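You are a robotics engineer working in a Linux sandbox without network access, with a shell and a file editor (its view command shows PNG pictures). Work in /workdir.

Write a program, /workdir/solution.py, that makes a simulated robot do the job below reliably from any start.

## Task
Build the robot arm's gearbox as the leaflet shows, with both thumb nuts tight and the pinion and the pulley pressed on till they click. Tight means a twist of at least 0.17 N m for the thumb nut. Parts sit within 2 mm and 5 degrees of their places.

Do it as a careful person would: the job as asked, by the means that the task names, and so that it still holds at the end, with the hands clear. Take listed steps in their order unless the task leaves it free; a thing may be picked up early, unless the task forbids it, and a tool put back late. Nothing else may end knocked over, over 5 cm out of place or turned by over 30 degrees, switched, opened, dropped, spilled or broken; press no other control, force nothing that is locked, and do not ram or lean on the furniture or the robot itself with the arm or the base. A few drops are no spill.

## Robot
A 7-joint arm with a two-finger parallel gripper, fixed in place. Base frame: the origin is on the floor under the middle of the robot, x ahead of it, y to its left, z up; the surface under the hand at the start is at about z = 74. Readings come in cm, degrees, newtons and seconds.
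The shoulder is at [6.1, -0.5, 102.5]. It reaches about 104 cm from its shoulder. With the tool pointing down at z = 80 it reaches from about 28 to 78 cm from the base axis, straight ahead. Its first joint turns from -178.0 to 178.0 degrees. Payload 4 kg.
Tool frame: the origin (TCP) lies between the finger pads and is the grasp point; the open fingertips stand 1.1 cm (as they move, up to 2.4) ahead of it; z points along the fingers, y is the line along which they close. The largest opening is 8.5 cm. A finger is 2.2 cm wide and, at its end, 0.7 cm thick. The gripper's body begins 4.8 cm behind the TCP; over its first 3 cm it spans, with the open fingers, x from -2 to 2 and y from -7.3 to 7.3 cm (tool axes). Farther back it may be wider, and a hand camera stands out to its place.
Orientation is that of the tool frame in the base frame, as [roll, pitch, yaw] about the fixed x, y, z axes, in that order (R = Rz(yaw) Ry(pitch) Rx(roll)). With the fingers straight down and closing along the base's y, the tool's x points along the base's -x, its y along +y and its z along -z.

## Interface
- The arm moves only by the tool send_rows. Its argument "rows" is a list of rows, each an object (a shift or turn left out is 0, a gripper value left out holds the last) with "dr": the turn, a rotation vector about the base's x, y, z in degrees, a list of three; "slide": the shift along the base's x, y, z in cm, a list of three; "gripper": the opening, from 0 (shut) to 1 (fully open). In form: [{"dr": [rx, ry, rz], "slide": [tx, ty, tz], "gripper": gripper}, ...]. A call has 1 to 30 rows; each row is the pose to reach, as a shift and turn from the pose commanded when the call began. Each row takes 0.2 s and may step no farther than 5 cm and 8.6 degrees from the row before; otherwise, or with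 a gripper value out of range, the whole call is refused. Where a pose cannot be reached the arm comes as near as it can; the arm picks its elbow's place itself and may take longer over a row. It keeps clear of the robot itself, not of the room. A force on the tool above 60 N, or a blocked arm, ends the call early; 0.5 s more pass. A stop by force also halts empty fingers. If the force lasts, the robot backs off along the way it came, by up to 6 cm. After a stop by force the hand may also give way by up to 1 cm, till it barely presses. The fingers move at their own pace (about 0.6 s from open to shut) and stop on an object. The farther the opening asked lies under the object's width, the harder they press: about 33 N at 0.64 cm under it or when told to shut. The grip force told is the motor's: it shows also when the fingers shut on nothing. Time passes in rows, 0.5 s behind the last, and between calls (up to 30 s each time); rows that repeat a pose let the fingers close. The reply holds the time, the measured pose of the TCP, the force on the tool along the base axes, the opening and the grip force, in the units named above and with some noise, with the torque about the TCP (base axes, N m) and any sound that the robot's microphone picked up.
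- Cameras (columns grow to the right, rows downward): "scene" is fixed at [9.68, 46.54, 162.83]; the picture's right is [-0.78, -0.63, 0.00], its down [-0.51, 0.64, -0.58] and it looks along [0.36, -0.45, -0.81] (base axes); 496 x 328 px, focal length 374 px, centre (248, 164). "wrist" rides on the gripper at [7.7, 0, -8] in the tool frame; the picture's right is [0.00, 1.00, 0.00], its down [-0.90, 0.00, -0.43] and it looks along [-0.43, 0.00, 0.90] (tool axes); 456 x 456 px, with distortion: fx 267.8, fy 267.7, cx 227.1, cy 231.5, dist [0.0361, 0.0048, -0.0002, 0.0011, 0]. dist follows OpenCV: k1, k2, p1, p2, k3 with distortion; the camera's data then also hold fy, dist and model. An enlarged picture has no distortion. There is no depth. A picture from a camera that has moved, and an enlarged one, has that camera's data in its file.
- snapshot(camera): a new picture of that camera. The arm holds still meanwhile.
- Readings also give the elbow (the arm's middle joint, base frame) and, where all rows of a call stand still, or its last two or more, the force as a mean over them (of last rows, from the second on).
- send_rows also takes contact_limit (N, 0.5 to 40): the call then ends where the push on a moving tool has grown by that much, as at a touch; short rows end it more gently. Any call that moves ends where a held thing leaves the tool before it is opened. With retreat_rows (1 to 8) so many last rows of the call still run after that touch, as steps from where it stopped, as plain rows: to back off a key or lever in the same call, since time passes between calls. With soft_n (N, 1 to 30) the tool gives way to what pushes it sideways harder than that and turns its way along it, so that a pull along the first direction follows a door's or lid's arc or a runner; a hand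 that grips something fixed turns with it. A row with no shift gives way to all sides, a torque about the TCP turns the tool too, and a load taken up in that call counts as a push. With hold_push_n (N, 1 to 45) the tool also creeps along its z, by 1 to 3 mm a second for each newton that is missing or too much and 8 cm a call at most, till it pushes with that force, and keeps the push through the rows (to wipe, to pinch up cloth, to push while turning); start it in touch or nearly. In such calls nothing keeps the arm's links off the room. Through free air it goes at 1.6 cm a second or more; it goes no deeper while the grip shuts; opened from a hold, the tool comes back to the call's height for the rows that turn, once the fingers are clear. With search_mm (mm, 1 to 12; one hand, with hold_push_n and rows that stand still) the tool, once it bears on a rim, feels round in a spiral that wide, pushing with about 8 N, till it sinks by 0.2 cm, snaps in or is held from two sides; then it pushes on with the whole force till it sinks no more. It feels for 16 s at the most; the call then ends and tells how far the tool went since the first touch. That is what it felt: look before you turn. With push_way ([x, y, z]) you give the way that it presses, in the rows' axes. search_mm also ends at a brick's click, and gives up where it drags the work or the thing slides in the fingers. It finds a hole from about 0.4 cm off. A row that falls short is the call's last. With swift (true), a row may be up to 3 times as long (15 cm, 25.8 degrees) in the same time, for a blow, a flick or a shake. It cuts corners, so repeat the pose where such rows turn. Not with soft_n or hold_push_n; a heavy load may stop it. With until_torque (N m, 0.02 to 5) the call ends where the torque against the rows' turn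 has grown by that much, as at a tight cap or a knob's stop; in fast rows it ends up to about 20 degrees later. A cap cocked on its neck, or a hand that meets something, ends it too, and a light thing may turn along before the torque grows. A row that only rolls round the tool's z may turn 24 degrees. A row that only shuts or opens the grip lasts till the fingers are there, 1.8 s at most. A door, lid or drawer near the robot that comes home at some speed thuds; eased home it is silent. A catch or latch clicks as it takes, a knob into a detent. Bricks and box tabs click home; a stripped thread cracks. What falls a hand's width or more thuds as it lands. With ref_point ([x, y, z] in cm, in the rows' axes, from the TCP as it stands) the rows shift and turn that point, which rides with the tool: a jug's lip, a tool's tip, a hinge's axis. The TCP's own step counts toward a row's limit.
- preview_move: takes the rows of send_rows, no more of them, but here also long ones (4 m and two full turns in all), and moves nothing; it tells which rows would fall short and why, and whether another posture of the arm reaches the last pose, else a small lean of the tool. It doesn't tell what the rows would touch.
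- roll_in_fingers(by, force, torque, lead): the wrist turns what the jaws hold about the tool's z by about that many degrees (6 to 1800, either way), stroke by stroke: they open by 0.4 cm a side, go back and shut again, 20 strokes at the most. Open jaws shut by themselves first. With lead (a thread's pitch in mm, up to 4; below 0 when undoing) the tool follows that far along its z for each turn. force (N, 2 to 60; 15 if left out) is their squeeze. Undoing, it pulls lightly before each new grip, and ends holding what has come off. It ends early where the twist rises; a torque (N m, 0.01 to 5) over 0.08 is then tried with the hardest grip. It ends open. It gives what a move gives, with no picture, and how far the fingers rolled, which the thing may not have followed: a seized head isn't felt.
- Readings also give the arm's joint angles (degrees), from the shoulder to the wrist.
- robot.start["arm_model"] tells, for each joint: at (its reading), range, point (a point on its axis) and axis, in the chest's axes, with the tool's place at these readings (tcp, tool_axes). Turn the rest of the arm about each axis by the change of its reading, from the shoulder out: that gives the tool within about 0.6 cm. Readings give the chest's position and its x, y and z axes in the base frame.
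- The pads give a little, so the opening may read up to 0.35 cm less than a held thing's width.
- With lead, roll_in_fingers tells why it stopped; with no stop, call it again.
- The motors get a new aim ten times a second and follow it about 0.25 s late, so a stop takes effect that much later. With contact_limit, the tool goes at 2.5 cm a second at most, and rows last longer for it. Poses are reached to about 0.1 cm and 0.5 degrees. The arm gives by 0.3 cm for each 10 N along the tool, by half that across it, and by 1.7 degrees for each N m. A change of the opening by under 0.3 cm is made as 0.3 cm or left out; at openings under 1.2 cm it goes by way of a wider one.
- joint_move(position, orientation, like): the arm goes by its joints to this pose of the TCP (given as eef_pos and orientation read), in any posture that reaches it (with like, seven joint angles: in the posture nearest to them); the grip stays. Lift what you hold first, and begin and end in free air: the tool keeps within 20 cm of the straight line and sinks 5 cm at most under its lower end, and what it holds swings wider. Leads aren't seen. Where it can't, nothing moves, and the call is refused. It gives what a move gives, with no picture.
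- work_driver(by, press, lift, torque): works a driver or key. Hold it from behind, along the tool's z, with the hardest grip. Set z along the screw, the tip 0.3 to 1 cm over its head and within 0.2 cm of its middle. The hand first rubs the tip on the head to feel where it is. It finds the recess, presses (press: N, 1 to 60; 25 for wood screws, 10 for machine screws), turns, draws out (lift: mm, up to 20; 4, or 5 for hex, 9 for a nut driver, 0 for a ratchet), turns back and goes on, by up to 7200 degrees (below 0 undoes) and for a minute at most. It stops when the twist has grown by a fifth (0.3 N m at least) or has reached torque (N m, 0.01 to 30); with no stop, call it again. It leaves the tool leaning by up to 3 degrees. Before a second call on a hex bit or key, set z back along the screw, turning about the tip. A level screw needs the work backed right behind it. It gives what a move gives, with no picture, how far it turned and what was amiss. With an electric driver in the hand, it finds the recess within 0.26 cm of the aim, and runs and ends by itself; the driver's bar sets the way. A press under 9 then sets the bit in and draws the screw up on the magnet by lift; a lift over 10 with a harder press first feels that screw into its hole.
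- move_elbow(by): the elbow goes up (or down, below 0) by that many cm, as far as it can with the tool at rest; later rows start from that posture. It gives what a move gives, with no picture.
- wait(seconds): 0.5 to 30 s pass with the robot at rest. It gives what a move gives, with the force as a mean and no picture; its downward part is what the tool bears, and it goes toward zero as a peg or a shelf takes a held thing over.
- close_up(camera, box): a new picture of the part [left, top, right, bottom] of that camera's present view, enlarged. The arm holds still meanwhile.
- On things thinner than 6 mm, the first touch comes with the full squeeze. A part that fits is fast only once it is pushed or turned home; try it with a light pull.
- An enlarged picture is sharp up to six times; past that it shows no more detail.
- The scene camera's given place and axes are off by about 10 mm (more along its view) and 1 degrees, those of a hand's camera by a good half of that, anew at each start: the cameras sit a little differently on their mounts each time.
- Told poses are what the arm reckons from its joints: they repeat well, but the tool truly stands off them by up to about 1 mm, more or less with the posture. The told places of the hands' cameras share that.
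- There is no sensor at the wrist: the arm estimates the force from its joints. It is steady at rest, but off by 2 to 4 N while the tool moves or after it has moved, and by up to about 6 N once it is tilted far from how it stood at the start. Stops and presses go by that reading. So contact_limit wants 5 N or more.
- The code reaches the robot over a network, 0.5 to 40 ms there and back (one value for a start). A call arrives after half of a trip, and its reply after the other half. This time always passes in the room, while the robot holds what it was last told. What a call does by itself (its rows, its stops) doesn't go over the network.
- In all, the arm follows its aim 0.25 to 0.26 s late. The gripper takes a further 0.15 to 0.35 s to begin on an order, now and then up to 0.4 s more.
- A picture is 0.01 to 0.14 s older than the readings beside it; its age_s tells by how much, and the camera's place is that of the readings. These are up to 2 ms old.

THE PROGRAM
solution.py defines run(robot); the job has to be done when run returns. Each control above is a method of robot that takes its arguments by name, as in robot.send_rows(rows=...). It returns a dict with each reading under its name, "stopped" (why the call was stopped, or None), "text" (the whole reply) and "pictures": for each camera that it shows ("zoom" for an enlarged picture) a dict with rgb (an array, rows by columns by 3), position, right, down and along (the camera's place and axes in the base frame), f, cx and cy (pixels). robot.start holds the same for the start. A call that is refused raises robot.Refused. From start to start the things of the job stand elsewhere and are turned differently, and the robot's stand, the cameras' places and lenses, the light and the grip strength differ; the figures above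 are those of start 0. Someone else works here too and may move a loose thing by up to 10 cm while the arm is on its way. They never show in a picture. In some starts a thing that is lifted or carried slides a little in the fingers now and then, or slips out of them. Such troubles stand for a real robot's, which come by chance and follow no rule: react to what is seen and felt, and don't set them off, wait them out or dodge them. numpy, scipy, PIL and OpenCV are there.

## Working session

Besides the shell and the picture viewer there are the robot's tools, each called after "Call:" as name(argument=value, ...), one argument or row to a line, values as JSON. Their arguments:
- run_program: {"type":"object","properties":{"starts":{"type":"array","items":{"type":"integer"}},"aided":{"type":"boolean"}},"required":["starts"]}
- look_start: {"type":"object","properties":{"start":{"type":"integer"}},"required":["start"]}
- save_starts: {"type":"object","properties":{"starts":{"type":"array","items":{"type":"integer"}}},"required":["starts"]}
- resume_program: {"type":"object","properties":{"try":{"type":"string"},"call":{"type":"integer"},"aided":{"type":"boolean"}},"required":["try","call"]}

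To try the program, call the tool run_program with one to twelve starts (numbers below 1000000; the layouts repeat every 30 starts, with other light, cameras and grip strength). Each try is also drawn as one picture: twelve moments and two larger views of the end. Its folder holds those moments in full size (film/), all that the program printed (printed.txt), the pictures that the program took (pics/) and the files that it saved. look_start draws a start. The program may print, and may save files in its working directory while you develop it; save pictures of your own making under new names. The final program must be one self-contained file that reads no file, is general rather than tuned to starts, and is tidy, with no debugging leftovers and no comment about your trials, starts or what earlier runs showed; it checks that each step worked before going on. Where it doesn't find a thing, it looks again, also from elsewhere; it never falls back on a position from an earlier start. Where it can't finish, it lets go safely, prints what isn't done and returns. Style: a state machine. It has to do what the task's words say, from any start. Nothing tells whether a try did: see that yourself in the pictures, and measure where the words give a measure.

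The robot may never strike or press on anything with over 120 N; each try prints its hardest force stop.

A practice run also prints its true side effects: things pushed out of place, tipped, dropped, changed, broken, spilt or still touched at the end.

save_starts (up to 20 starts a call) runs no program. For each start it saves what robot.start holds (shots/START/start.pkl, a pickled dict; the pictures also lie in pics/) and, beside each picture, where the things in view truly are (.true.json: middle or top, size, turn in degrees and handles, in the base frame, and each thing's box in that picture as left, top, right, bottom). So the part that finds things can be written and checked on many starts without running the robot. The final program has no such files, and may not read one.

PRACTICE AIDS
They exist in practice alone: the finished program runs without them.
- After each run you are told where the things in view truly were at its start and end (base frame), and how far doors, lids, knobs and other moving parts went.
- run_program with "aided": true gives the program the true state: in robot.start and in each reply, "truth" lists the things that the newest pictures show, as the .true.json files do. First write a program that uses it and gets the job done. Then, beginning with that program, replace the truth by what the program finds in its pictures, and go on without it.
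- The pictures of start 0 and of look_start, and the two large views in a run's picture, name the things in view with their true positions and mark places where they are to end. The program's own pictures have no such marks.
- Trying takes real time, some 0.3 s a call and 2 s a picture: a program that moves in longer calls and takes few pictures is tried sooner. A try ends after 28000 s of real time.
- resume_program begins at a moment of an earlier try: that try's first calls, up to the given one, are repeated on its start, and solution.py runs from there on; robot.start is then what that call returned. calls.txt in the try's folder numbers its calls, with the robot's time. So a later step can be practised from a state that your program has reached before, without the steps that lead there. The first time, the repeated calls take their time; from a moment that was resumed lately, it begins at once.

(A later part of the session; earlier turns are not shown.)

Call:
run_program(
  starts=[30,31,39,40,41,42,43,44,45,46,47,49],
  aided=true,
)

```text
start 30: the program ran to its end; ended at 1045 s after 447 calls; force stops 0; side effects: none; picture: runs/027_start30/film.png
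truly, at the start (base frame, cm): gearbox frame middle [52.5, 3.0, 80.0], turned -90.0 degrees; steel axle middle [58.2, -18.2, 77.3], turned -86.0 degrees; steel axle middle [58.5, -22.6, 77.3], turned -86.0 degrees; steel axle middle [58.8, -27.0, 77.3], turned -86.0 degrees; double gear middle [41.6, 31.2, 75.1], turned -6.0 degrees; double gear middle [47.5, 20.3, 75.1], turned -110.0 degrees; output gear middle [51.6, 34.3, 76.0], turned 19.0 degrees; short spacer middle [67.8, -25.0, 74.6], turned -79.0 degrees; short spacer middle [47.9, -19.4, 74.6], turned 36.0 degrees; long spacer middle [40.4, -4.3, 75.2], turned 29.0 degrees; pillar middle [71.6, -16.4, 75.8], turned 15.0 degrees; pillar middle [52.8, -15.6, 75.8], turned 137.0 degrees; gearbox bridge middle [68.3, -0.6, 74.5], turned -84.0 degrees; ball bearing middle [50.9, 42.2, 74.5], turned 138.0 degrees; motor pinion middle [69.8, 29.9, 74.7], turned 38.0 degrees; thumb nut middle [56.2, 22.4, 74.7], turned -113.0 degrees
truly, at the end (base frame, cm): gearbox frame middle [52.6, 2.9, 80.0], turned -90.0 degrees; steel axle middle [52.5, 5.2, 81.9], turned 43.0 degrees; steel axle middle [52.6, 1.8, 81.9], turned 43.0 degrees; double gear middle [52.6, 1.8, 82.6], turned 50.0 degrees; double gear middle [52.5, 5.2, 81.4], turned -61.0 degrees; output gear middle [52.6, -1.6, 84.7], turned -118.0 degrees; pillar middle [52.6, -6.3, 82.0], turned -22.0 degrees; gearbox bridge middle [52.6, 3.0, 84.4], turned -90.0 degrees; ball bearing middle [52.6, -1.6, 84.9], turned 6.0 degrees; thumb nut middle [52.5, 12.1, 85.6], turned -61.0 degrees; thumb nut middle [52.6, -6.3, 85.6], turned -99.0 degrees; belt pulley middle [52.6, -1.6, 86.3], turned -11.0 degrees; axle rack middle [58.5, -22.6, 74.9], turned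 -86.0 degrees
pulley: stopped in row 8: the held thing left the tool; the commanded pose is now the measured one
The gearbox is built.

start 31: the program ran to its end; ended at 1082 s after 479 calls; force stops 0; side effects: none; picture: runs/027_start31/film.png
truly, at the start (base frame, cm): gearbox frame middle [52.5, -2.0, 80.0], turned -90.0 degrees; steel axle middle [53.9, -19.6, 77.3], turned -66.0 degrees; steel axle middle [55.7, -23.6, 77.3], turned -66.0 degrees; steel axle middle [57.5, -27.6, 77.3], turned -66.0 degrees; double gear middle [78.4, 30.5, 75.1], turned 153.0 degrees; double gear middle [66.3, 22.0, 75.1], turned 78.0 degrees; output gear middle [64.0, 11.2, 76.0], turned 1.0 degrees; short spacer middle [38.3, 3.8, 74.6], turned -10.0 degrees; short spacer middle [38.0, -35.6, 74.6], turned 131.0 degrees; long spacer middle [35.1, -21.3, 75.2], turned 65.0 degrees; pillar middle [66.3, -28.8, 75.8], turned 47.0 degrees; pillar middle [56.2, -38.2, 75.8], turned 94.0 degrees; gearbox bridge middle [68.7, -3.5, 74.5], turned -66.0 degrees; ball bearing middle [74.9, 22.8, 74.5], turned 7.0 degrees; motor pinion middle [38.1, -2.3, 74.7], turned 22.0 degrees; thumb nut middle [62.8, -36.3, 74.7], turned -165.0 degrees
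truly, at the end (base frame, cm): gearbox frame middle [52.5, -2.1, 80.0], turned -90.0 degrees; steel axle middle [52.5, 0.1, 81.9], turned 44.0 degrees; steel axle middle [52.5, -3.3, 81.9], turned -125.0 degrees; double gear middle [52.5, -3.2, 82.6], turned 59.0 degrees; double gear middle [52.5, 0.1, 81.4], turned 165.0 degrees; output gear middle [52.5, -6.6, 84.7], turned -92.0 degrees; pillar middle [52.5, 7.1, 82.0], turned 159.0 degrees; gearbox bridge middle [52.6, -2.0, 84.4], turned -90.0 degrees; ball bearing middle [52.5, -6.6, 84.9], turned -180.0 degrees; motor pinion middle [52.5, 3.5, 81.0], turned 126.0 degrees; thumb nut middle [52.5, -11.3, 85.6], turned 122.0 degrees; thumb nut middle [52.5, 7.1, 85.6], turned -111.0 degrees; belt pulley middle [52.5, -6.6, 86.3], turned 16.0 degrees; axle rack middle [55.7, -23.6, 74.9], turned -66.0 degrees
bearing: the fingers missed the bearing
bearing: stopped in row 16: the held thing left the tool; the commanded pose is now the measured one
The gearbox is built.

start 39: the program ran to its end; ended at 518 s after 323 calls; force stops 0; side effects: none; picture: runs/027_start39/film.png
truly, at the start (base frame, cm): gearbox frame middle [52.5, 13.0, 80.0], turned -90.0 degrees; steel axle middle [49.2, -6.2, 77.3], turned -94.0 degrees; steel axle middle [48.9, -10.6, 77.3], turned -94.0 degrees; steel axle middle [48.6, -15.0, 77.3], turned -94.0 degrees; double gear middle [51.3, 32.5, 75.1], turned 86.0 degrees; double gear middle [39.3, 11.2, 75.1], turned 119.0 degrees; output gear middle [63.4, 46.2, 76.0], turned -144.0 degrees; short spacer middle [37.3, -9.5, 74.6], turned 145.0 degrees; short spacer middle [44.7, 4.8, 74.6], turned 74.0 degrees; long spacer middle [60.6, -0.2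, 75.2], turned 166.0 degrees; pillar middle [66.1, -1.1, 75.8], turned 20.0 degrees; pillar middle [73.4, 6.8, 75.8], turned -1.0 degrees; gearbox bridge middle [64.2, 14.5, 74.5], turned -92.0 degrees; ball bearing middle [66.5, 39.0, 74.5], turned -4.0 degrees; motor pinion middle [47.8, 41.3, 74.7], turned -39.0 degrees; thumb nut middle [77.9, -11.8, 74.7], turned 168.0 degrees
truly, at the end (base frame, cm): gearbox frame middle [52.5, 13.0, 80.0], turned -90.0 degrees; steel axle middle [52.5, 15.2, 81.9], turned 46.0 degrees; steel axle middle [52.5, 11.8, 81.9], turned 47.0 degrees; steel axle middle [50.6, 7.0, 80.6], turned 139.0 degrees; double gear middle [51.3, 32.5, 75.1], turned 86.0 degrees; double gear middle [39.3, 11.2, 75.1], turned 119.0 degrees; output gear middle [63.4, 46.2, 76.0], turned -144.0 degrees; short spacer middle [37.3, -9.5, 74.6], turned 145.0 degrees; short spacer middle [44.7, 4.8, 74.6], turned 74.0 degrees; long spacer middle [60.6, -0.2, 75.2], turned 166.0 degrees; pillar middle [66.1, -1.1, 75.8], turned 20.0 degrees; pillar middle [73.4, 6.8, 75.8], turned -1.0 degrees; gearbox bridge middle [64.2, 14.5, 74.5], turned -92.0 degrees; ball bearing middle [66.5, 39.0, 74.5], turned -4.0 degrees; motor pinion middle [52.5, 18.6, 81.0], turned 17.0 degrees; thumb nut middle [77.9, -11.8, 74.7], turned 168.0 degrees
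axle 3: the axle met something on its way down
axle 3: the fingers missed the axle
axle 3: the fingers could not get round the axle
axle 3: the fingers could not get round the axle
axle 3: the axle is not where it was
axle 3: the axle is not where it was
axle 3: the fingers met something at the axle
axle 3: the axle is not where it was
axle 3: the axle is not where it was
axle 3: the axle is not where it was
axle 3: the fingers missed the axle
axle 3: the fingers missed the axle
axle 3: the fingers missed the axle
axle 3: the fingers missed the axle
axle 3: the axle is not where it was
Not done: axle 3, gear on axle 1, spacer on axle 2, spacer on axle 3, gear on axle 2, spacer on axle 1, output gear, pillar 1, pillar 2, bridge, thumb nut 1, thumb nut 2, bearing, pulley

start 40: the program ran to its end; ended at 1061 s after 474 calls; force stops 0; side effects: none; picture: runs/027_start40/film.png
truly, at the start (base frame, cm): gearbox frame middle [60.2, 8.5, 80.0], turned 89.0 degrees; steel axle middle [54.3, -10.1, 77.3], turned -104.0 degrees; steel axle middle [53.3, -14.4, 77.3], turned -104.0 degrees; steel axle middle [52.2, -18.7, 77.3], turned -104.0 degrees; double gear middle [43.8, 5.0, 75.1], turned -81.0 degrees; double gear middle [56.5, 27.1, 75.1], turned -158.0 degrees; output gear middle [83.2, 38.4, 76.0], turned -49.0 degrees; short spacer middle [37.9, -12.6, 74.6], turned 17.0 degrees; short spacer middle [51.7, 8.6, 74.6], turned -13.0 degrees; long spacer middle [68.9, -5.4, 75.2], turned 167.0 degrees; pillar middle [59.5, -19.4, 75.8], turned -68.0 degrees; pillar middle [73.4, -20.9, 75.8], turned 110.0 degrees; gearbox bridge middle [71.0, 8.0, 74.5], turned -90.0 degrees; ball bearing middle [47.9, 19.9, 74.5], turned 62.0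 degrees; motor pinion middle [64.6, 32.0, 74.7], turned 56.0 degrees; thumb nut middle [69.1, -16.3, 74.7], turned -22.0 degrees
truly, at the end (base frame, cm): gearbox frame middle [60.2, 8.5, 80.0], turned 88.0 degrees; steel axle middle [60.1, 6.3, 81.9], turned -46.0 degrees; steel axle middle [60.2, 9.7, 81.9], turned 61.0 degrees; double gear middle [60.2, 6.3, 81.4], turned 14.0 degrees; double gear middle [60.3, 9.7, 82.6], turned -90.0 degrees; output gear middle [60.3, 13.1, 84.7], turned 13.0 degrees; pillar middle [60.5, 17.7, 82.0], turned -149.0 degrees; gearbox bridge middle [60.2, 8.5, 84.4], turned 88.0 degrees; ball bearing middle [60.4, 13.1, 84.9], turned 132.0 degrees; thumb nut middle [59.9, -0.7, 85.6], turned 72.0 degrees; thumb nut middle [60.5, 17.7, 85.6], turned -145.0 degrees; belt pulley middle [60.4, 13.1, 86.3], turned -119.0 degrees; axle rack middle [53.2, -14.4, 74.9], turned -104.0 degrees
pinion: the fingers missed the pinion
The gearbox is built.

start 41: the program ran to its end; ended at 988 s after 439 calls; force stops 0; side effects: none; picture: runs/027_start41/film.png
truly, at the start (base frame, cm): gearbox frame middle [49.9, 12.8, 80.0], turned -19.0 degrees; steel axle middle [53.3, 0.6, 77.3], turned -97.0 degrees; steel axle middle [52.8, -3.8, 77.3], turned -97.0 degrees; steel axle middle [52.3, -8.1, 77.3], turned -97.0 degrees; double gear middle [48.3, 25.5, 75.1], turned 21.0 degrees; double gear middle [72.7, 30.7, 75.1], turned -19.0 degrees; output gear middle [68.7, 41.8, 76.0], turned -169.0 degrees; short spacer middle [65.2, 2.3, 74.6], turned -30.0 degrees; short spacer middle [45.7, -19.0, 74.6], turned 83.0 degrees; long spacer middle [61.6, -2.1, 75.2], turned -55.0 degrees; pillar middle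 [66.0, 18.8, 75.8], turned -122.0 degrees; pillar middle [62.5, -13.8, 75.8], turned 162.0 degrees; gearbox bridge middle [70.9, 0.8, 74.5], turned -85.0 degrees; ball bearing middle [72.9, 22.3, 74.5], turned -119.0 degrees; motor pinion middle [64.8, 27.5, 74.7], turned 101.0 degrees; thumb nut middle [42.0, -1.7, 74.7], turned -50.0 degrees
truly, at the end (base frame, cm): gearbox frame middle [49.7, 12.6, 80.0], turned -21.0 degrees; steel axle middle [47.7, 13.4, 81.9], turned -67.0 degrees; steel axle middle [50.9, 12.2, 81.9], turned -160.0 degrees; double gear middle [47.7, 13.4, 81.4], turned -20.0 degrees; double gear middle [50.8, 12.2, 82.6], turned -51.0 degrees; output gear middle [54.1, 11.0, 84.7], turned 142.0 degrees; pillar middle [41.1, 15.9, 82.0], turned -159.0 degrees; gearbox bridge middle [49.8, 12.7, 84.4], turned -21.0 degrees; ball bearing middle [54.1, 11.0, 84.9], turned -178.0 degrees; motor pinion middle [44.5, 14.6, 81.0], turned 50.0 degrees; thumb nut middle [41.1, 15.9, 85.6], turned -80.0 degrees; thumb nut middle [58.4, 9.4, 85.6], turned 37.0 degrees; belt pulley middle [54.1, 11.0, 86.3], turned 168.0 degrees; axle rack middle [52.7, -3.8, 74.9], turned -97.0 degrees
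The gearbox is built.

start 42: the program ran to its end; ended at 1049 s after 471 calls; force stops 0; side effects: none; picture: runs/027_start42/film.png
truly, at the start (base frame, cm): gearbox frame middle [55.1, 5.2, 80.0], turned 176.0 degrees; steel axle middle [49.3, -11.1, 77.3], turned -76.0 degrees; steel axle middle [50.4, -15.4, 77.3], turned -76.0 degrees; steel axle middle [51.5, -19.7, 77.3], turned -76.0 degrees; double gear middle [49.1, 37.1, 75.1], turned -49.0 degrees; double gear middle [49.4, 15.4, 75.1], turned -1.0 degrees; output gear middle [73.1, 6.5, 76.0], turned -165.0 degrees; short spacer middle [42.3, -20.1, 74.6], turned -153.0 degrees; short spacer middle [64.4, -13.4, 74.6], turned -72.0 degrees; long spacer middle [64.8, -3.4, 75.2], turned 170.0 degrees; pillar middle [70.9, -3.3, 75.8], turned 108.0 degrees; pillar middle [65.0, -23.3, 75.8], turned 54.0 degrees; gearbox bridge middle [69.1, 18.0, 74.5], turned 0.0 degrees; ball bearing middle [76.6, 32.9, 74.5], turned 3.0 degrees; motor pinion middle [55.3, 23.4, 74.7], turned -36.0 degrees; thumb nut middle [64.0, -18.4, 74.7], turned -136.0 degrees
truly, at the end (base frame, cm): gearbox frame middle [55.0, 5.1, 80.0], turned 176.0 degrees; steel axle middle [57.2, 4.9, 81.9], turned -50.0 degrees; steel axle middle [53.8, 5.2, 81.9], turned -51.0 degrees; double gear middle [53.8, 5.2, 82.6], turned -82.0 degrees; double gear middle [57.2, 4.9, 81.4], turned -34.0 degrees; output gear middle [50.4, 5.5, 84.7], turned 177.0 degrees; gearbox bridge middle [55.0, 5.1, 84.4], turned 176.0 degrees; ball bearing middle [50.4, 5.5, 84.9], turned -16.0 degrees; thumb nut middle [64.2, 4.4, 85.6], turned -130.0 degrees; thumb nut middle [45.8, 5.8, 85.6], turned -16.0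 degrees; belt pulley middle [50.4, 5.5, 86.3], turned 122.0 degrees; axle rack middle [50.4, -15.4, 74.9], turned -76.0 degrees
pinion: the pinion is not where it was
The gearbox is built.

start 43: the program ran to its end; ended at 1008 s after 432 calls; force stops 0; side effects: none; picture: runs/027_start43/film.png
truly, at the start (base frame, cm): gearbox frame middle [51.5, 1.5, 80.0], turned -94.0 degrees; steel axle middle [51.8, -14.1, 77.3], turned -105.0 degrees; steel axle middle [50.7, -18.3, 77.3], turned -105.0 degrees; steel axle middle [49.5, -22.6, 77.3], turned -105.0 degrees; double gear middle [72.0, 20.6, 75.1], turned 10.0 degrees; double gear middle [76.4, 10.6, 75.1], turned -104.0 degrees; output gear middle [48.6, 29.5, 76.0], turned -36.0 degrees; short spacer middle [68.2, 4.5, 74.6], turned 72.0 degrees; short spacer middle [53.6, -29.0, 74.6], turned 140.0 degrees; long spacer middle [43.2, -20.6, 75.2], turned -26.0 degrees; pillar middle [79.6, -19.2, 75.8], turned 131.0 degrees; pillar middle [77.5, -12.8, 75.8], turned -111.0 degrees; gearbox bridge middle [66.8, -9.7, 74.5], turned -115.0 degrees; ball bearing middle [56.6, 23.0, 74.5], turned -38.0 degrees; motor pinion middle [70.5, 27.5, 74.7], turned 64.0 degrees; thumb nut middle [68.5, -28.9, 74.7], turned 172.0 degrees
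truly, at the end (base frame, cm): gearbox frame middle [51.5, 1.4, 80.0], turned -94.0 degrees; steel axle middle [51.6, 3.6, 81.9], turned 41.0 degrees; steel axle middle [51.4, 0.2, 81.9], turned 41.0 degrees; double gear middle [51.5, 0.2, 82.6], turned 87.0 degrees; double gear middle [51.7, 3.6, 81.4], turned -94.0 degrees; output gear middle [51.2, -3.2, 84.7], turned -155.0 degrees; pillar middle [50.9, -7.7, 82.0], turned 54.0 degrees; gearbox bridge middle [51.5, 1.4, 84.4], turned -94.0 degrees; ball bearing middle [51.2, -3.2, 84.9], turned -154.0 degrees; thumb nut middle [50.9, -7.8, 85.6], turned 98.0 degrees; thumb nut middle [52.1, 10.6, 85.6], turned 2.0 degrees; belt pulley middle [51.2, -3.2, 86.3], turned 62.0 degrees; axle rack middle [50.6, -18.3, 74.9], turned -105.0 degrees
The gearbox is built.

start 44: the program ran to its end; ended at 2162 s after 916 calls; force stops 0; side effects: none; picture: runs/027_start44/film.png
truly, at the start (base frame, cm): gearbox frame middle [47.7, 15.2, 80.0], turned 126.0 degrees; steel axle middle [63.0, 3.1, 77.3], turned -91.0 degrees; steel axle middle [62.9, -1.3, 77.3], turned -91.0 degrees; steel axle middle [62.9, -5.7, 77.3], turned -91.0 degrees; double gear middle [67.1, 54.5, 75.1], turned -107.0 degrees; double gear middle [59.4, 48.1, 75.1], turned -175.0 degrees; output gear middle [38.5, 33.3, 76.0], turned 157.0 degrees; short spacer middle [59.9, 15.2, 74.6], turned -20.0 degrees; short spacer middle [72.5, -5.2, 74.6], turned -18.0 degrees; long spacer middle [36.8, -4.6, 75.2], turned 76.0 degrees; pillar middle [43.6, -2.5, 75.8], turned 46.0 degrees; pillar middle [69.5, 2.4, 75.8], turned -154.0 degrees; gearbox bridge middle [65.7, 19.6, 74.5], turned -90.0 degrees; ball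 bearing middle [67.0, 36.2, 74.5], turned 151.0 degrees; motor pinion middle [60.1, 29.7, 74.7], turned 157.0 degrees; thumb nut middle [70.7, -8.9, 74.7], turned -92.0 degrees
truly, at the end (base frame, cm): gearbox frame middle [48.6, 14.4, 77.2], turned -150.0 degrees; steel axle middle [53.6, 10.2, 76.0], turned -154.0 degrees; steel axle middle [49.5, 10.6, 76.5], turned 34.0 degrees; double gear middle [48.9, 11.6, 76.6], turned -153.0 degrees; double gear middle [51.2, 14.3, 76.5], turned -146.0 degrees; output gear middle [46.9, 8.1, 76.3], turned -119.0 degrees; short spacer middle [48.0, 13.2, 76.7], turned 34.0 degrees; short spacer middle [52.1, 12.8, 76.8], turned 104.0 degrees; long spacer middle [45.4, 10.9, 76.8], turned -8.0 degrees; pillar middle [57.6, 17.3, 76.8], turned 19.0 degrees; pillar middle [41.6, 8.1, 76.9], turned -147.0 degrees; gearbox bridge middle [50.8, 10.7, 76.5], turned -150.0 degrees; ball bearing middle [67.0, 36.2, 74.5], turned 151.0 degrees; motor pinion middle [53.9, 16.4, 77.0], turned -144.0 degrees; thumb nut middle [43.4, 5.1, 76.4], turned 162.0 degrees; thumb nut middle [59.3, 14.3, 76.4], turned -132.0 degrees
thumb nut 2: the thumb nut is not at its place
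thumb nut 2: the fingers could not get round the thumb nut
thumb nut 2: stopped in row 9: the held thing left the tool; the commanded pose is now the measured one
thumb nut 2: the gearbox was not where it had been
thumb nut 2: stopped in row 1: the held thing left the tool; the commanded pose is now the measured one
thumb nut 2: the fingers could not get round the thumb nut
thumb nut 2: the fingers met something at the thumb nut
thumb nut 2: the fingers met something at the thumb nut
thumb nut 2: the fingers could not get round the thumb nut
thumb nut 2: the fingers met something at the thumb nut
thumb nut 2: the fingers met something at the thumb nut
thumb nut 2: the fingers met something at the thumb nut
thumb nut 2: the fingers met something at the thumb nut
thumb nut 2: the fingers met something at the thumb nut
thumb nut 2: the fingers could not get round the thumb nut
Not done: thumb nut 2, bearing, pulley

start 45: the program ran to its end; ended at 1282 s after 573 calls; force stops 0; side effects: none; picture: runs/027_start45/film.png
truly, at the start (base frame, cm): gearbox frame middle [45.3, 8.4, 80.0], turned -166.0 degrees; steel axle middle [64.0, -3.5, 77.3], turned -101.0 degrees; steel axle middle [63.1, -7.8, 77.3], turned -101.0 degrees; steel axle middle [62.3, -12.1, 77.3], turned -101.0 degrees; double gear middle [47.7, 34.0, 75.1], turned -165.0 degrees; double gear middle [87.2, 36.3, 75.1], turned -5.0 degrees; output gear middle [66.5, 37.1, 76.0], turned -105.0 degrees; short spacer middle [50.4, 19.9, 74.6], turned 94.0 degrees; short spacer middle [54.9, -11.1, 74.6], turned -26.0 degrees; long spacer middle [41.9, -11.9, 75.2], turned -44.0 degrees; pillar middle [69.2, -5.9, 75.8], turned 28.0 degrees; pillar middle [47.2, -19.9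, 75.8], turned 82.0 degrees; gearbox bridge middle [69.8, 14.7, 74.5], turned -94.0 degrees; ball bearing middle [60.0, 5.0, 74.5], turned -3.0 degrees; motor pinion middle [71.7, 43.5, 74.7], turned -25.0 degrees; thumb nut middle [72.3, -15.0, 74.7], turned 168.0 degrees
truly, at the end (base frame, cm): gearbox frame middle [45.1, 8.7, 80.0], turned -167.0 degrees; steel axle middle [47.2, 9.2, 81.9], turned -128.0 degrees; steel axle middle [43.9, 8.4, 81.9], turned -127.0 degrees; double gear middle [47.3, 9.2, 81.4], turned 149.0 degrees; double gear middle [44.0, 8.4, 82.6], turned 124.0 degrees; output gear middle [40.7, 7.6, 84.7], turned -122.0 degrees; long spacer middle [40.7, 7.6, 81.5], turned -33.0 degrees; pillar middle [54.1, 10.8, 82.0], turned 81.0 degrees; pillar middle [36.2, 6.5, 82.0], turned 124.0 degrees; gearbox bridge middle [45.1, 8.6, 84.4], turned -167.0 degrees; ball bearing middle [40.7, 7.6, 84.9], turned 14.0 degrees; motor pinion middle [50.6, 10.0, 81.0], turned -60.0 degrees; thumb nut middle [54.1, 10.8, 85.6], turned -25.0 degrees; thumb nut middle [36.2, 6.5, 85.6], turned -71.0 degrees; belt pulley middle [40.7, 7.6, 86.3], turned 80.0 degrees; axle rack middle [63.2, -7.8, 74.9], turned -101.0 degrees
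bridge: the bridge did not come up
bridge: stopped in row 15: the held thing left the tool; the commanded pose is now the measured one
bridge: the fingers could not get round the bridge
bridge: the fingers could not get round the bridge
bridge: the bridge is not where it was
bearing: the bearing did not come up
The gearbox is built.

start 46: the program ran to its end; ended at 1181 s after 542 calls; force stops 0; side effects: none; picture: runs/027_start46/film.png
truly, at the start (base frame, cm): gearbox frame middle [59.7, 9.2, 80.0], turned 75.0 degrees; steel axle middle [51.2, -12.4, 77.3], turned -68.0 degrees; steel axle middle [52.8, -16.5, 77.3], turned -68.0 degrees; steel axle middle [54.5, -20.5, 77.3], turned -68.0 degrees; double gear middle [47.9, 20.3, 75.1], turned 54.0 degrees; double gear middle [50.9, 43.4, 75.1], turned -90.0 degrees; output gear middle [63.2, 46.9, 76.0], turned 46.0 degrees; short spacer middle [42.9, -17.7, 74.6], turned 105.0 degrees; short spacer middle [44.6, 0.9, 74.6], turned -75.0 degrees; long spacer middle [67.0, -20.3, 75.2], turned 172.0 degrees; pillar middle [61.6, -12.9, 75.8], turned -139.0 degrees; pillar middle [77.7, -5.3, 75.8], turned 50.0 degrees; gearbox bridge middle [72.8, 8.5, 74.5], turned -79.0 degrees; ball bearing middle [78.9, 33.0, 74.5], turned 172.0 degrees; motor pinion middle [54.4, 37.5, 74.7], turned 169.0 degrees; thumb nut middle [73.2, -6.8, 74.7], turned 17.0 degrees
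truly, at the end (base frame, cm): gearbox frame middle [59.8, 9.2, 80.0], turned 75.0 degrees; steel axle middle [59.2, 7.0, 81.9], turned 27.0 degrees; steel axle middle [60.1, 10.3, 81.9], turned 26.0 degrees; double gear middle [59.3, 7.0, 81.4], turned 105.0 degrees; double gear middle [60.2, 10.3, 82.6], turned -74.0 degrees; output gear middle [61.0, 13.6, 84.7], turned 93.0 degrees; pillar middle [57.4, 0.3, 82.0], turned -54.0 degrees; gearbox bridge middle [59.8, 9.1, 84.4], turned 75.0 degrees; ball bearing middle [61.0, 13.6, 84.9], turned -122.0 degrees; thumb nut middle [57.4, 0.3, 85.6], turned 126.0 degrees; thumb nut middle [62.2, 18.0, 85.6], turned 47.0 degrees; belt pulley middle [61.0, 13.6, 86.3], turned -25.0 degrees; axle rack middle [52.8, -16.5, 74.9], turned -68.0 degrees
gear on axle 2: stopped in row 6: the held thing left the tool; the commanded pose is now the measured one
spacer on axle 1: stopped in row 9: the held thing left the tool; the commanded pose is now the measured one
bearing: the fingers missed the bearing
The gearbox is built.

start 47: the program ran to its end; ended at 979 s after 437 calls; force stops 0; side effects: none; picture: runs/027_start47/film.png
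truly, at the start (base frame, cm): gearbox frame middle [43.5, 10.9, 80.0], turned 171.0 degrees; steel axle middle [37.3, -2.0, 77.3], turned -68.0 degrees; steel axle middle [38.9, -6.1, 77.3], turned -68.0 degrees; steel axle middle [40.5, -10.2, 77.3], turned -68.0 degrees; double gear middle [53.4, 24.9, 75.1], turned -20.0 degrees; double gear middle [44.0, 41.0, 75.1], turned -113.0 degrees; output gear middle [59.2, 53.0, 76.0], turned -107.0 degrees; short spacer middle [57.2, 8.7, 74.6], turned 105.0 degrees; short spacer middle [50.8, 19.0, 74.6], turned -63.0 degrees; long spacer middle [68.6, -1.4, 75.2], turned -123.0 degrees; pillar middle [60.4, 23.4, 75.8], turned 35.0 degrees; pillar middle [68.3, -12.9, 75.8], turned 97.0 degrees; gearbox bridge middle [53.9, -21.0, 74.5], turned 106.0 degrees; ball bearing middle [64.7, 14.4, 74.5], turned -128.0 degrees; motor pinion middle [34.4, 22.2, 74.7], turned -118.0 degrees; thumb nut middle [64.5, -5.8, 74.7], turned -130.0 degrees
truly, at the end (base frame, cm): gearbox frame middle [43.3, 10.9, 80.0], turned 170.0 degrees; steel axle middle [45.5, 10.5, 81.9], turned -58.0 degrees; steel axle middle [42.1, 11.2, 81.9], turned -58.0 degrees; double gear middle [45.5, 10.5, 81.4], turned -40.0 degrees; double gear middle [42.2, 11.2, 82.6], turned -164.0 degrees; output gear middle [38.8, 11.8, 84.7], turned -156.0 degrees; pillar middle [52.4, 9.3, 82.0], turned 1.0 degrees; pillar middle [34.3, 12.5, 82.0], turned 99.0 degrees; gearbox bridge middle [43.3, 11.0, 84.4], turned 170.0 degrees; ball bearing middle [38.8, 11.8, 84.9], turned -147.0 degrees; motor pinion middle [48.8, 9.9, 81.0], turned 169.0 degrees; thumb nut middle [34.3, 12.5, 85.6], turned -147.0 degrees; thumb nut middle [52.4, 9.3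, 85.6], turned 28.0 degrees; belt pulley middle [38.8, 11.8, 86.3], turned 22.0 degrees; axle rack middle [38.9, -6.1, 74.9], turned -68.0 degrees
The gearbox is built.

start 49: the program ran to its end; ended at 1195 s after 548 calls; force stops 0; side effects: none; picture: runs/027_start49/film.png
truly, at the start (base frame, cm): gearbox frame middle [57.5, 18.0, 80.0], turned -90.0 degrees; steel axle middle [59.6, -2.6, 77.3], turned -85.0 degrees; steel axle middle [60.0, -7.0, 77.3], turned -85.0 degrees; steel axle middle [60.4, -11.3, 77.3], turned -85.0 degrees; double gear middle [43.0, 12.4, 75.1], turned 106.0 degrees; double gear middle [60.6, 42.0, 75.1], turned -1.0 degrees; output gear middle [73.2, 29.8, 76.0], turned -73.0 degrees; short spacer middle [50.3, 15.4, 74.6], turned -96.0 degrees; short spacer middle [65.3, -1.7, 74.6], turned -71.0 degrees; long spacer middle [70.7, -4.5, 75.2], turned -77.0 degrees; pillar middle [57.7, 3.5, 75.8], turned 115.0 degrees; pillar middle [77.4, 17.2, 75.8], turned 102.0 degrees; gearbox bridge middle [71.3, 13.1, 74.5], turned -90.0 degrees; ball bearing middle [45.9, 21.5, 74.5], turned 5.0 degrees; motor pinion middle [41.9, 32.0, 74.7], turned -11.0 degrees; thumb nut middle [69.1, -9.9, 74.7], turned 21.0 degrees
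truly, at the end (base frame, cm): gearbox frame middle [57.5, 18.0, 80.0], turned -90.0 degrees; steel axle middle [57.5, 20.2, 81.9], turned 45.0 degrees; steel axle middle [57.5, 16.8, 81.9], turned 47.0 degrees; double gear middle [57.5, 20.2, 81.4], turned 167.0 degrees; double gear middle [57.5, 16.8, 82.6], turned 59.0 degrees; output gear middle [57.5, 13.4, 84.7], turned -3.0 degrees; pillar middle [57.5, 27.2, 82.0], turned -86.0 degrees; gearbox bridge middle [57.5, 18.0, 84.4], turned -90.0 degrees; ball bearing middle [57.5, 13.4, 84.9], turned 37.0 degrees; thumb nut middle [57.5, 27.2, 85.6], turned 113.0 degrees; thumb nut middle [57.5, 8.8, 85.6], turned -78.0 degrees; belt pulley middle [57.5, 13.4, 86.3], turned -140.0 degrees; axle rack middle [60.0, -7.0, 74.9], turned -85.0 degrees
spacer on axle 1: the fingers missed the short spacer
thumb nut 2: the thumb nut did not come up
The gearbox is built.
```

```bash
cd /workdir/runs/027_start44; grep -v 'ELBOW\|^\[[0-9]*\]       ' log.txt | awk '/-- fetch thumb nut 1/{f=1} f' | cut -c1-330 | head -75
```

```text
[337] -- fetch thumb nut 1
[340] look [-0.08 -0.04  0.  ] 0.46 0.77 lean -0.10
[340] -- pick thumb nut 1
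[341] grasp Grasp(cost=np.float64(-1.488124264627416), station=(array([55.54, -3.01, 76.86]), np.float64(0.07720114982226611), 0), width=2.14, opening=3.54) laying (np.float64(0.0), np.float64(0.0)) [-3.7 43.5 -0.1 95.3  0.3 41.3  3.6]
[344] grip 2.13 [-0.14 -0.01  2.88] 0.40
[345] -- aim thumb nut 1
[347] load [-0.14 -0.01  2.88] 0.40 firm [0.   0.   0.01] 0.35 sunk [-0.02  0.03 -0.04] 0.36
[348] box [0.01 0.06 0.  ] 0.12 0.56
[348] peg [ 0.03 -0.01  0.  ] 0.70
[348] -- insert thumb nut 1
[352] insert [-0.03  0.02  0.57] [0.3 1.6 0.2] True
[353] -- fasten thumb nut 1
[353] -- tighten thumb nut 1
[355] roll [53.06  7.69 88.18] F [-0.4 -0.2 -0.4] M [-0.16, -0.03, 0.0] w 3.25 ['fingers rolled: 860.0', 'strokes: 6']
[355]     [-0.02 -0.07  0.41]
[357] roll [53.08  7.7  87.92] F [ 0.   1.3 -0.8] M [-0.36, 0.04, -0.1] w 3.25 ['fingers rolled: 900.0', 'strokes: 6']
[357]     [-0.   -0.06  0.15]
[359] roll [53.08  7.7  87.82] F [0.2 2.1 0.5] M [-0.46, 0.01, -0.03] w 3.25 ['fingers rolled: 399.0', 'strokes: 5', 'stopped: the twist at the wrist rose to the torque asked for']
[359]     [-0.   -0.06  0.05]
[362] last turn [53.08  7.69 87.78] F [0.5 0.7 0. ] M [-0.06, 0.09, 0.06] w 2.13 []
[364] -- fasten thumb nut 1
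[364] -- check thumb nut 1
[366] box [-0.09 -0.09  0.  ] -0.13 0.60
[366] fits [(np.float64(0.04), np.float64(0.48)), (np.float64(0.03), np.float64(0.44))]
[366] check 0.04 1.14 0.49 0.81 T [([70.7, -8.9, 74.7], 0)]
[366] -- fetch thumb nut 2
[369] look [-0.13 -0.02  0.01] 0.46 0.77 lean -0.20
[369] -- pick thumb nut 2
[370] grasp Grasp(cost=np.float64(-1.4957823889585855), station=(array([70.68, -8.99, 76.86]), np.float64(350.80923489469546), 0), width=2.14, opening=3.54) laying (np.float64(0.0), np.float64(0.0)) [-6.7 61.1  3.5 54.1 -3.4 64.9  0.7]
[373] grip 2.17 [-0.11 -0.02  2.88] 0.40
[374] -- aim thumb nut 2
[376] load [-0.11 -0.02  2.88] 0.40 firm [0.   0.   0.01] 0.36 sunk [0.   0.   0.01] 0.36
[377] box [ 0.02 -0.03 -0.  ] -0.21 0.58
[377] peg [-0.02  0.04 -0.  ] 0.28
[377] -- insert thumb nut 2
[381] insert [-0.1   0.05  0.55] [-0.1  2.5  0.6] True
[382] -- fasten thumb nut 2
[382] -- tighten thumb nut 2
[384] roll [42.52 22.64 88.07] F [0.1 2.5 0.5] M [-0.58, 0.02, -0.11] w 3.25 ['fingers rolled: 850.0', 'strokes: 6']
[384]     [ 0.   -0.08  0.29]
[386] roll [42.29 22.62 87.84] F [ 2.   0.6 -0.4] M [-0.32, 0.23, 0.01] w 3.25 ['fingers rolled: 900.0', 'strokes: 6']
[386]     [-0.23 -0.1   0.06]
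[388] roll [42.37 22.59 87.78] F [0.6 2.5 0.5] M [-0.64, 0.05, 0.04] w 3.25 ['fingers rolled: 405.0', 'strokes: 5', 'stopped: the twist at the wrist rose to the torque asked for']
[388]     [-0.15 -0.13  0.  ]
[391] last turn [42.36 22.58 87.79] F [-0.4  1.2 -1.9] M [-0.33, -0.14, 0.15] w 2.13 []
[393] -- fasten thumb nut 2
[393] -- check thumb nut 2
[395] box [ 0.02  0.1  -0.  ] 0.09 0.62
[395] fits [(np.float64(0.01), np.float64(0.22)), (np.float64(0.16), np.float64(0.2))]
[395] check 0.02 0.56 0.26 0.43 T [([42.3, 22.6, 85.6], 0, [9.3, 0.3, 11.6])]
[397] box [ 0.02  0.1  -0.  ] 0.13 0.79
[397] fits [(np.float64(-0.1), np.float64(0.28)), (np.float64(0.85), np.float64(0.18))]
[397] check -0.10 1.10 0.33 0.55 T [([42.3, 22.6, 85.6], 0, [9.3, 0.3, 11.6])]
[397] TROUBLE the thumb nut is not at its place None T [([42.3, 22.6, 85.6], 0, [9.3, 0.3, 11.6])]
[397] -- recover thumb nut 2
[397] -- search thumb nut 2
[411] fallen thumb nut [52.2   9.04 81.21] [(0, np.float64(6.2), -0.01), (49, np.float64(6.2), 0.06), (90, np.float64(6.3), 0.14), (180, np.float64(6.2), -0.03), (36, np.float64(9.6), 0.34)]
[411] exam [53.32  8.04 84.56] 36.18 0.34 T [([42.3, 22.6, 85.6], 0, [9.3, 0.3, 11.6]), ([53.1, 7.7, 85.6], 0, [-9.1, 0.0, 11.6])]
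[418] fallen thumb nut [49.32 13.13 81.21] [(0, np.float64(6.2), -0.21), (49, np.float64(6.2), -0.17), (90, np.float64(6.2), -0.15), (180, np.float64(6.2), -0.17), (75, np.float64(9.4), 0.04)]
[418] exam [52.33 15.16 84.48] 74.94 0.04 T [([42.3, 22.6, 85.6], 0, [9.3, 0.3, 11.6]), ([53.1, 7.7, 85.6], 0, [-9.1, 0.0, 11.6])]
[426] fallen thumb nut [46.44 17.21 81.21] [(0, np.float64(6.2), -0.12), (49, np.float64(6.2), -0.06), (90, np.float64(6.2), 0.06), (180, np.float64(6.2), 0.3), (155, np.float64(8.9), 0.06)]
[426] exam [45.39 16.31 80.91] 179.91 0.30 T [([42.3, 22.6, 85.6], 0, [9.3, 0.3, 11.6]), ([53.1, 7.7, 85.6], 0, [-9.1, 0.0, 11.6])]
[433] fallen thumb nut [43.56 21.3  81.21] [(0, np.float64(6.2), 0.95), (49, np.float64(6.2), 0.25), (90, np.float64(6.2), 0.2), (180, np.float64(6.2), 0.17), (15, np.float64(10.4), 0.5)]
[433] exam [43.59 20.94 80.91] 0.00 0.95 T [([42.3, 22.6, 85.6], 0, [9.3, 0.3, 11.6]), ([53.1, 7.7, 85.6], 0, [-9.1, 0.0, 11.6])]
[433] -- fetch thumb nut 2
[433] -- shove thumb nut 2
[433] TROUBLE the fingers could not get round the thumb nut None T [([42.3, 22.6, 85.6], 0, [9.3, 0.3, 11.6]), ([53.1, 7.7, 85.6], 0, [-9.1, 0.0, 11.6])]
[433] -- recover thumb nut 2
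[433] -- search thumb nut 2
[446] fallen thumb nut [52.2   9.04 81.21] [(0, np.float64(6.2), 0.0), (49, np.float64(6.2), 0.02), (90, np.float64(6.3), 0.14), (180, np.float64(6.2), -0.06), (33, np.float64(9.6), 0.44)]
[446] exam [53.32  8.03 84.52] 33.08 0.44 T [([42.3, 22.6, 85.6], 0, [9.3, 0.3, 11.6]), ([53.1, 7.7, 85.6], 0, [-9.1, 0.0, 11.6])]
[453] fallen thumb nut [49.32 13.13 81.21] [(0, np.float64(6.2), -0.21), (49, np.float64(6.2), -0.16), (90, np.float64(6.2), -0.16), (180, np.float64(6.2), -0.16), (69, np.float64(9.5), 0.05)]
[453] exam [52.47 14.97 84.6 ] 69.30 0.05 T [([42.3, 22.6, 85.6], 0, [9.3, 0.3, 11.6]), ([53.1, 7.7, 85.6], 0, [-9.1, 0.0, 11.6])]
[460] fallen thumb nut [46.44 17.21 81.21] [(0, np.float64(6.2), -0.12), (49, np.float64(6.2), -0.07), (90, np.float64(6.2), 0.09), (180, np.float64(6.2), -0.18), (40, np.float64(9.0), 0.24)]
[460] exam [45.11 18.44 83.92] 39.80 0.24 T [([42.3, 22.6, 85.6], 0, [9.3, 0.3, 11.6]), ([53.1, 7.7, 85.6], 0, [-9.1, 0.0, 11.6])]
```

```bash
cd /workdir/runs/027_start39; grep -v 'ELBOW\|^\[[0-9]*\]       ' log.txt | awk '/-- fetch axle 3/{f=1} f' | grep -v identify | cut -c1-260 | head -90
```

```text
[128] -- fetch axle 3
[131] look [-0.2  -0.04 -0.01] 0.77 1.15 lean -0.10
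[131] -- pick axle 3
[132] grasp Grasp(cost=np.float64(-1.3862763894447043), station=(array([ 48.67, -14.89,  79.59]), np.float64(341.3063792751787), 0), width=0.8, opening=2.2) laying (np.float64(0.0), np.float64(0.0)) [-14.1  34.3   7.9 102.9  -6.6  43.1   6.5]
[135] grip 0.79 [0.05 0.06 5.16] 0.75
[136] -- aim axle 3
[138] load [0.05 0.06 5.16] 0.75 firm [ 0. -0.  0.] 0.72 sunk [ 0. -0.  0.] 0.72
[139] box [-0.01 -0.01  0.  ] 0.01 0.85
[139] peg [-0.01 -0.    0.  ] 0.86
[139] -- insert axle 3
[141] TROUBLE the axle met something on its way down stopped in row 5: the held thing left the tool; the commanded pose is now the measured one T [([52.5, 15.2, 81.9], 0, [-2.1, -0.0, 7.9]), ([52.5, 11.8, 81.9], 0, [1.3, -0.0, 7.9]), ([50.6, 6.9, 80.7], 92, [6
[141] -- recover axle 3
[143] -- search axle 3
[145] bridge template 0.77 0.35
[145] bridge [64.42 14.67 74.  ] -91.78 0.79
[145] rack template 0.79 0.19
[145] rack [ 49.11 -10.41  74.  ] -93.61 0.75
[147] bridge template 0.77 0.34
[147] bridge [64.38 14.71 74.  ] -91.79 0.73
[147] rack template 0.32 0.19
[147] rack [68.54 12.85 74.  ] 88.23 0.24
[155] fallen axle [51.98 61.93 75.  ] [(0, np.float64(-0.0), 0.67), (90, np.float64(-0.0), 0.21), (11, np.float64(-0.8), 0.46)]
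[155] exam [51.95 62.18 76.89] 0.00 0.67 T [([52.5, 15.2, 81.9], 0, [-2.1, -0.0, 7.9]), ([52.5, 11.8, 81.9], 0, [1.3, -0.0, 7.9]), ([50.6, 7.0, 80.6], 92, [6.1, -1.9, 6.6])]
[155] -- fetch axle 3
[158] look [ 0.72  0.71 -0.  ] 0.39 0.62 lean 15.90
[158] -- pick axle 3
[159] grasp Grasp(cost=np.float64(-0.6681252547363914), station=(array([52.51, 62.7 , 79.4 ]), np.float64(49.91857124268311), 16), width=0.8, opening=2.2) laying (np.float64(16.0), np.float64(0.10779382727453198)) [ 57.6  67.1  15.5  34.3 -15.1  63.8   1.3]
[161] TROUBLE the fingers missed the axle None T [([52.5, 15.2, 81.9], 0, [-2.1, -0.0, 7.9]), ([52.5, 11.8, 81.9], 0, [1.3, -0.0, 7.9]), ([50.6, 7.0, 80.6], 92, [6.1, -1.9, 6.6])]
[161] -- recover axle 3
[163] -- search axle 3
[165] bridge template 0.40 0.35
[165] bridge [67.44 43.91 74.  ] -104.78 0.24
[165] rack template 0.32 0.21
[165] rack [54.47 71.11 74.  ] -179.83 0.41
[174] fallen axle [58.87 71.13 77.3 ] [(0, np.float64(-0.0), 0.31), (90, np.float64(0.0), 0.45), (1, np.float64(1.8), 0.36), (90, np.float64(1.8), 0.41), (0, np.float64(0.4), 0.3), (90, np.float64(0.4), 0.16), (44, np.float64(1.2), 0.37)]
[174] exam [60.1  74.19 74.43] 89.96 0.45 T [([52.5, 15.2, 81.9], 0, [-2.1, -0.0, 7.9]), ([52.5, 11.8, 81.9], 0, [1.3, -0.0, 7.9]), ([50.6, 7.0, 80.6], 92, [6.1, -1.9, 6.6])]
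[174] -- fetch axle 3
[174] -- shove axle 3
[174] TROUBLE the fingers could not get round the axle None T [([52.5, 15.2, 81.9], 0, [-2.1, -0.0, 7.9]), ([52.5, 11.8, 81.9], 0, [1.3, -0.0, 7.9]), ([50.6, 7.0, 80.6], 92, [6.1, -1.9, 6.6])]
[174] -- recover axle 3
[174] -- search axle 3
[176] bridge template 0.39 0.35
[176] bridge [64.53 43.8  74.  ] -68.91 0.24
[176] rack template 0.32 0.21
[176] rack [54.34 69.65 74.  ] 175.72 0.21
[185] fallen axle [51.84 62.16 75.  ] [(0, np.float64(-0.0), 0.6), (90, np.float64(-0.0), 0.23), (9, np.float64(-1.4), 0.44)]
[185] exam [51.96 62.26 76.89] 0.17 0.60 T [([52.5, 15.2, 81.9], 0, [-2.1, -0.0, 7.9]), ([52.5, 11.8, 81.9], 0, [1.3, -0.0, 7.9]), ([50.6, 7.0, 80.6], 92, [6.1, -1.9, 6.6])]
[187] bridge template 0.31 0.25
[187] bridge [49.95 57.71 74.  ] 72.77 0.19
[187] rack template 0.38 0.23
[187] rack [53.63 70.46 74.  ] 0.26 0.39
[194] fallen axle [49.23 70.44 77.3 ] [(0, np.float64(0.0), 0.61), (90, np.float64(0.0), 0.49), (0, np.float64(1.8), 0.52), (90, np.float64(1.8), 0.6), (0, np.float64(0.4), 0.62), (90, np.float64(0.4), 0.53), (59, np.float64(4.2), 0.39)]
[194] exam [48.9  69.88 77.29] 0.16 0.62 T [([52.5, 15.2, 81.9], 0, [-2.1, -0.0, 7.9]), ([52.5, 11.8, 81.9], 0, [1.3, -0.0, 7.9]), ([50.6, 7.0, 80.6], 92, [6.1, -1.9, 6.6])]
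[194] -- fetch axle 3
[194] -- shove axle 3
[194] TROUBLE the fingers could not get round the axle None T [([52.5, 15.2, 81.9], 0, [-2.1, -0.0, 7.9]), ([52.5, 11.8, 81.9], 0, [1.3, -0.0, 7.9]), ([50.6, 7.0, 80.6], 92, [6.1, -1.9, 6.6])]
[194] -- recover axle 3
[194] -- search axle 3
[196] bridge template 0.39 0.34
[196] bridge [67.37 43.9  74.  ] -101.53 0.22
[196] rack template 0.34 0.21
[196] rack [54.41 70.5  74.  ] 0.13 0.30
[204] fallen axle [50.01 70.49 77.3 ] [(0, np.float64(-0.0), 0.62), (90, np.float64(0.0), 0.52), (0, np.float64(1.8), 0.56), (90, np.float64(1.8), 0.53), (0, np.float64(0.4), 0.65), (90, np.float64(0.4), 0.48), (62, np.float64(3.2), 0.31)]
[204] exam [49.   69.89 77.32] 0.01 0.65 T [([52.5, 15.2, 81.9], 0, [-2.1, -0.0, 7.9]), ([52.5, 11.8, 81.9], 0, [1.3, -0.0, 7.9]), ([50.6, 7.0, 80.6], 92, [6.1, -1.9, 6.6])]
[204] -- fetch axle 3
[208] look [-0.09 -0.51  0.  ] 0.34 0.54 lean 46.10
[208] TROUBLE the axle is not where it was None T [([52.5, 15.2, 81.9], 0, [-2.1, -0.0, 7.9]), ([52.5, 11.8, 81.9], 0, [1.3, -0.0, 7.9]), ([50.6, 7.0, 80.6], 92, [6.1, -1.9, 6.6])]
[208] -- recover axle 3
[208] -- fetch axle 3
[211] look [-0.6   1.04 -0.  ] 0.11 0.18 lean 28.00
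[211] TROUBLE the axle is not where it was None T [([52.5, 15.2, 81.9], 0, [-2.1, -0.0, 7.9]), ([52.5, 11.8, 81.9], 0, [1.3, -0.0, 7.9]), ([50.6, 7.0, 80.6], 92, [6.1, -1.9, 6.6])]
[211] -- recover axle 3
[211] -- fetch axle 3
[213] look [ 0.25 -0.36  0.  ] 0.36 0.57 lean 33.80
[213] -- pick axle 3
[214] grasp Grasp(cost=np.float64(-0.2152189865598113), station=(array([58.5 , 69.47, 79.81]), np.float64(49.99999999012458), 34), width=0.8, opening=2.2) laying (np.float64(34.0), np.float64(0.22666666666666666)) [ 60.2  69.9  25.6  36.4 -28.9  42.8   7.5]
[215] TROUBLE the fingers met something at the axle stopped in row 8: the force on the tool changed by as much as was asked; the commanded pose now lies on the row's line, as far along as the tool got T [([52.5, 15.2, 81.9], 0, [-2.1, -0.0, 7.9]), ([52.5, 11.8
[215] -- recover axle 3
[216] -- search axle 3
[218] bridge template 0.39 0.34
[218] bridge [64.83 43.79 74.  ] -71.58 0.25
[218] rack template 0.34 0.21
[218] rack [54.45 71.06 74.  ] -179.84 0.44
[227] fallen axle [58.85 71.07 77.3 ] [(0, np.float64(0.0), 0.38), (90, np.float64(-0.0), 0.44), (0, np.float64(1.8), 0.38), (90, np.float64(1.8), 0.45), (0, np.float64(0.4), 0.34), (90, np.float64(0.4), 0.17), (45, np.float64(1.3), 0.37)]
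[227] exam [55.48 71.99 76.22] 89.86 0.45 T [([52.5, 15.2, 81.9], 0, [-2.1, -0.0, 7.9]), ([52.5, 11.8, 81.9], 0, [1.3, -0.0, 7.9]), ([50.6, 7.0, 80.6], 92, [6.1, -1.9, 6.6])]
[227] -- fetch axle 3
[231] look [-0.28  0.44  0.  ] 0.08 0.13 lean 34.00
[231] TROUBLE the axle is not where it was None T [([52.5, 15.2, 81.9], 0, [-2.1, -0.0, 7.9]), ([52.5, 11.8, 81.9], 0, [1.3, -0.0, 7.9]), ([50.6, 7.0, 80.6], 92, [6.1, -1.9, 6.6])]
[231] -- recover axle 3
[231] -- fetch axle 3
```

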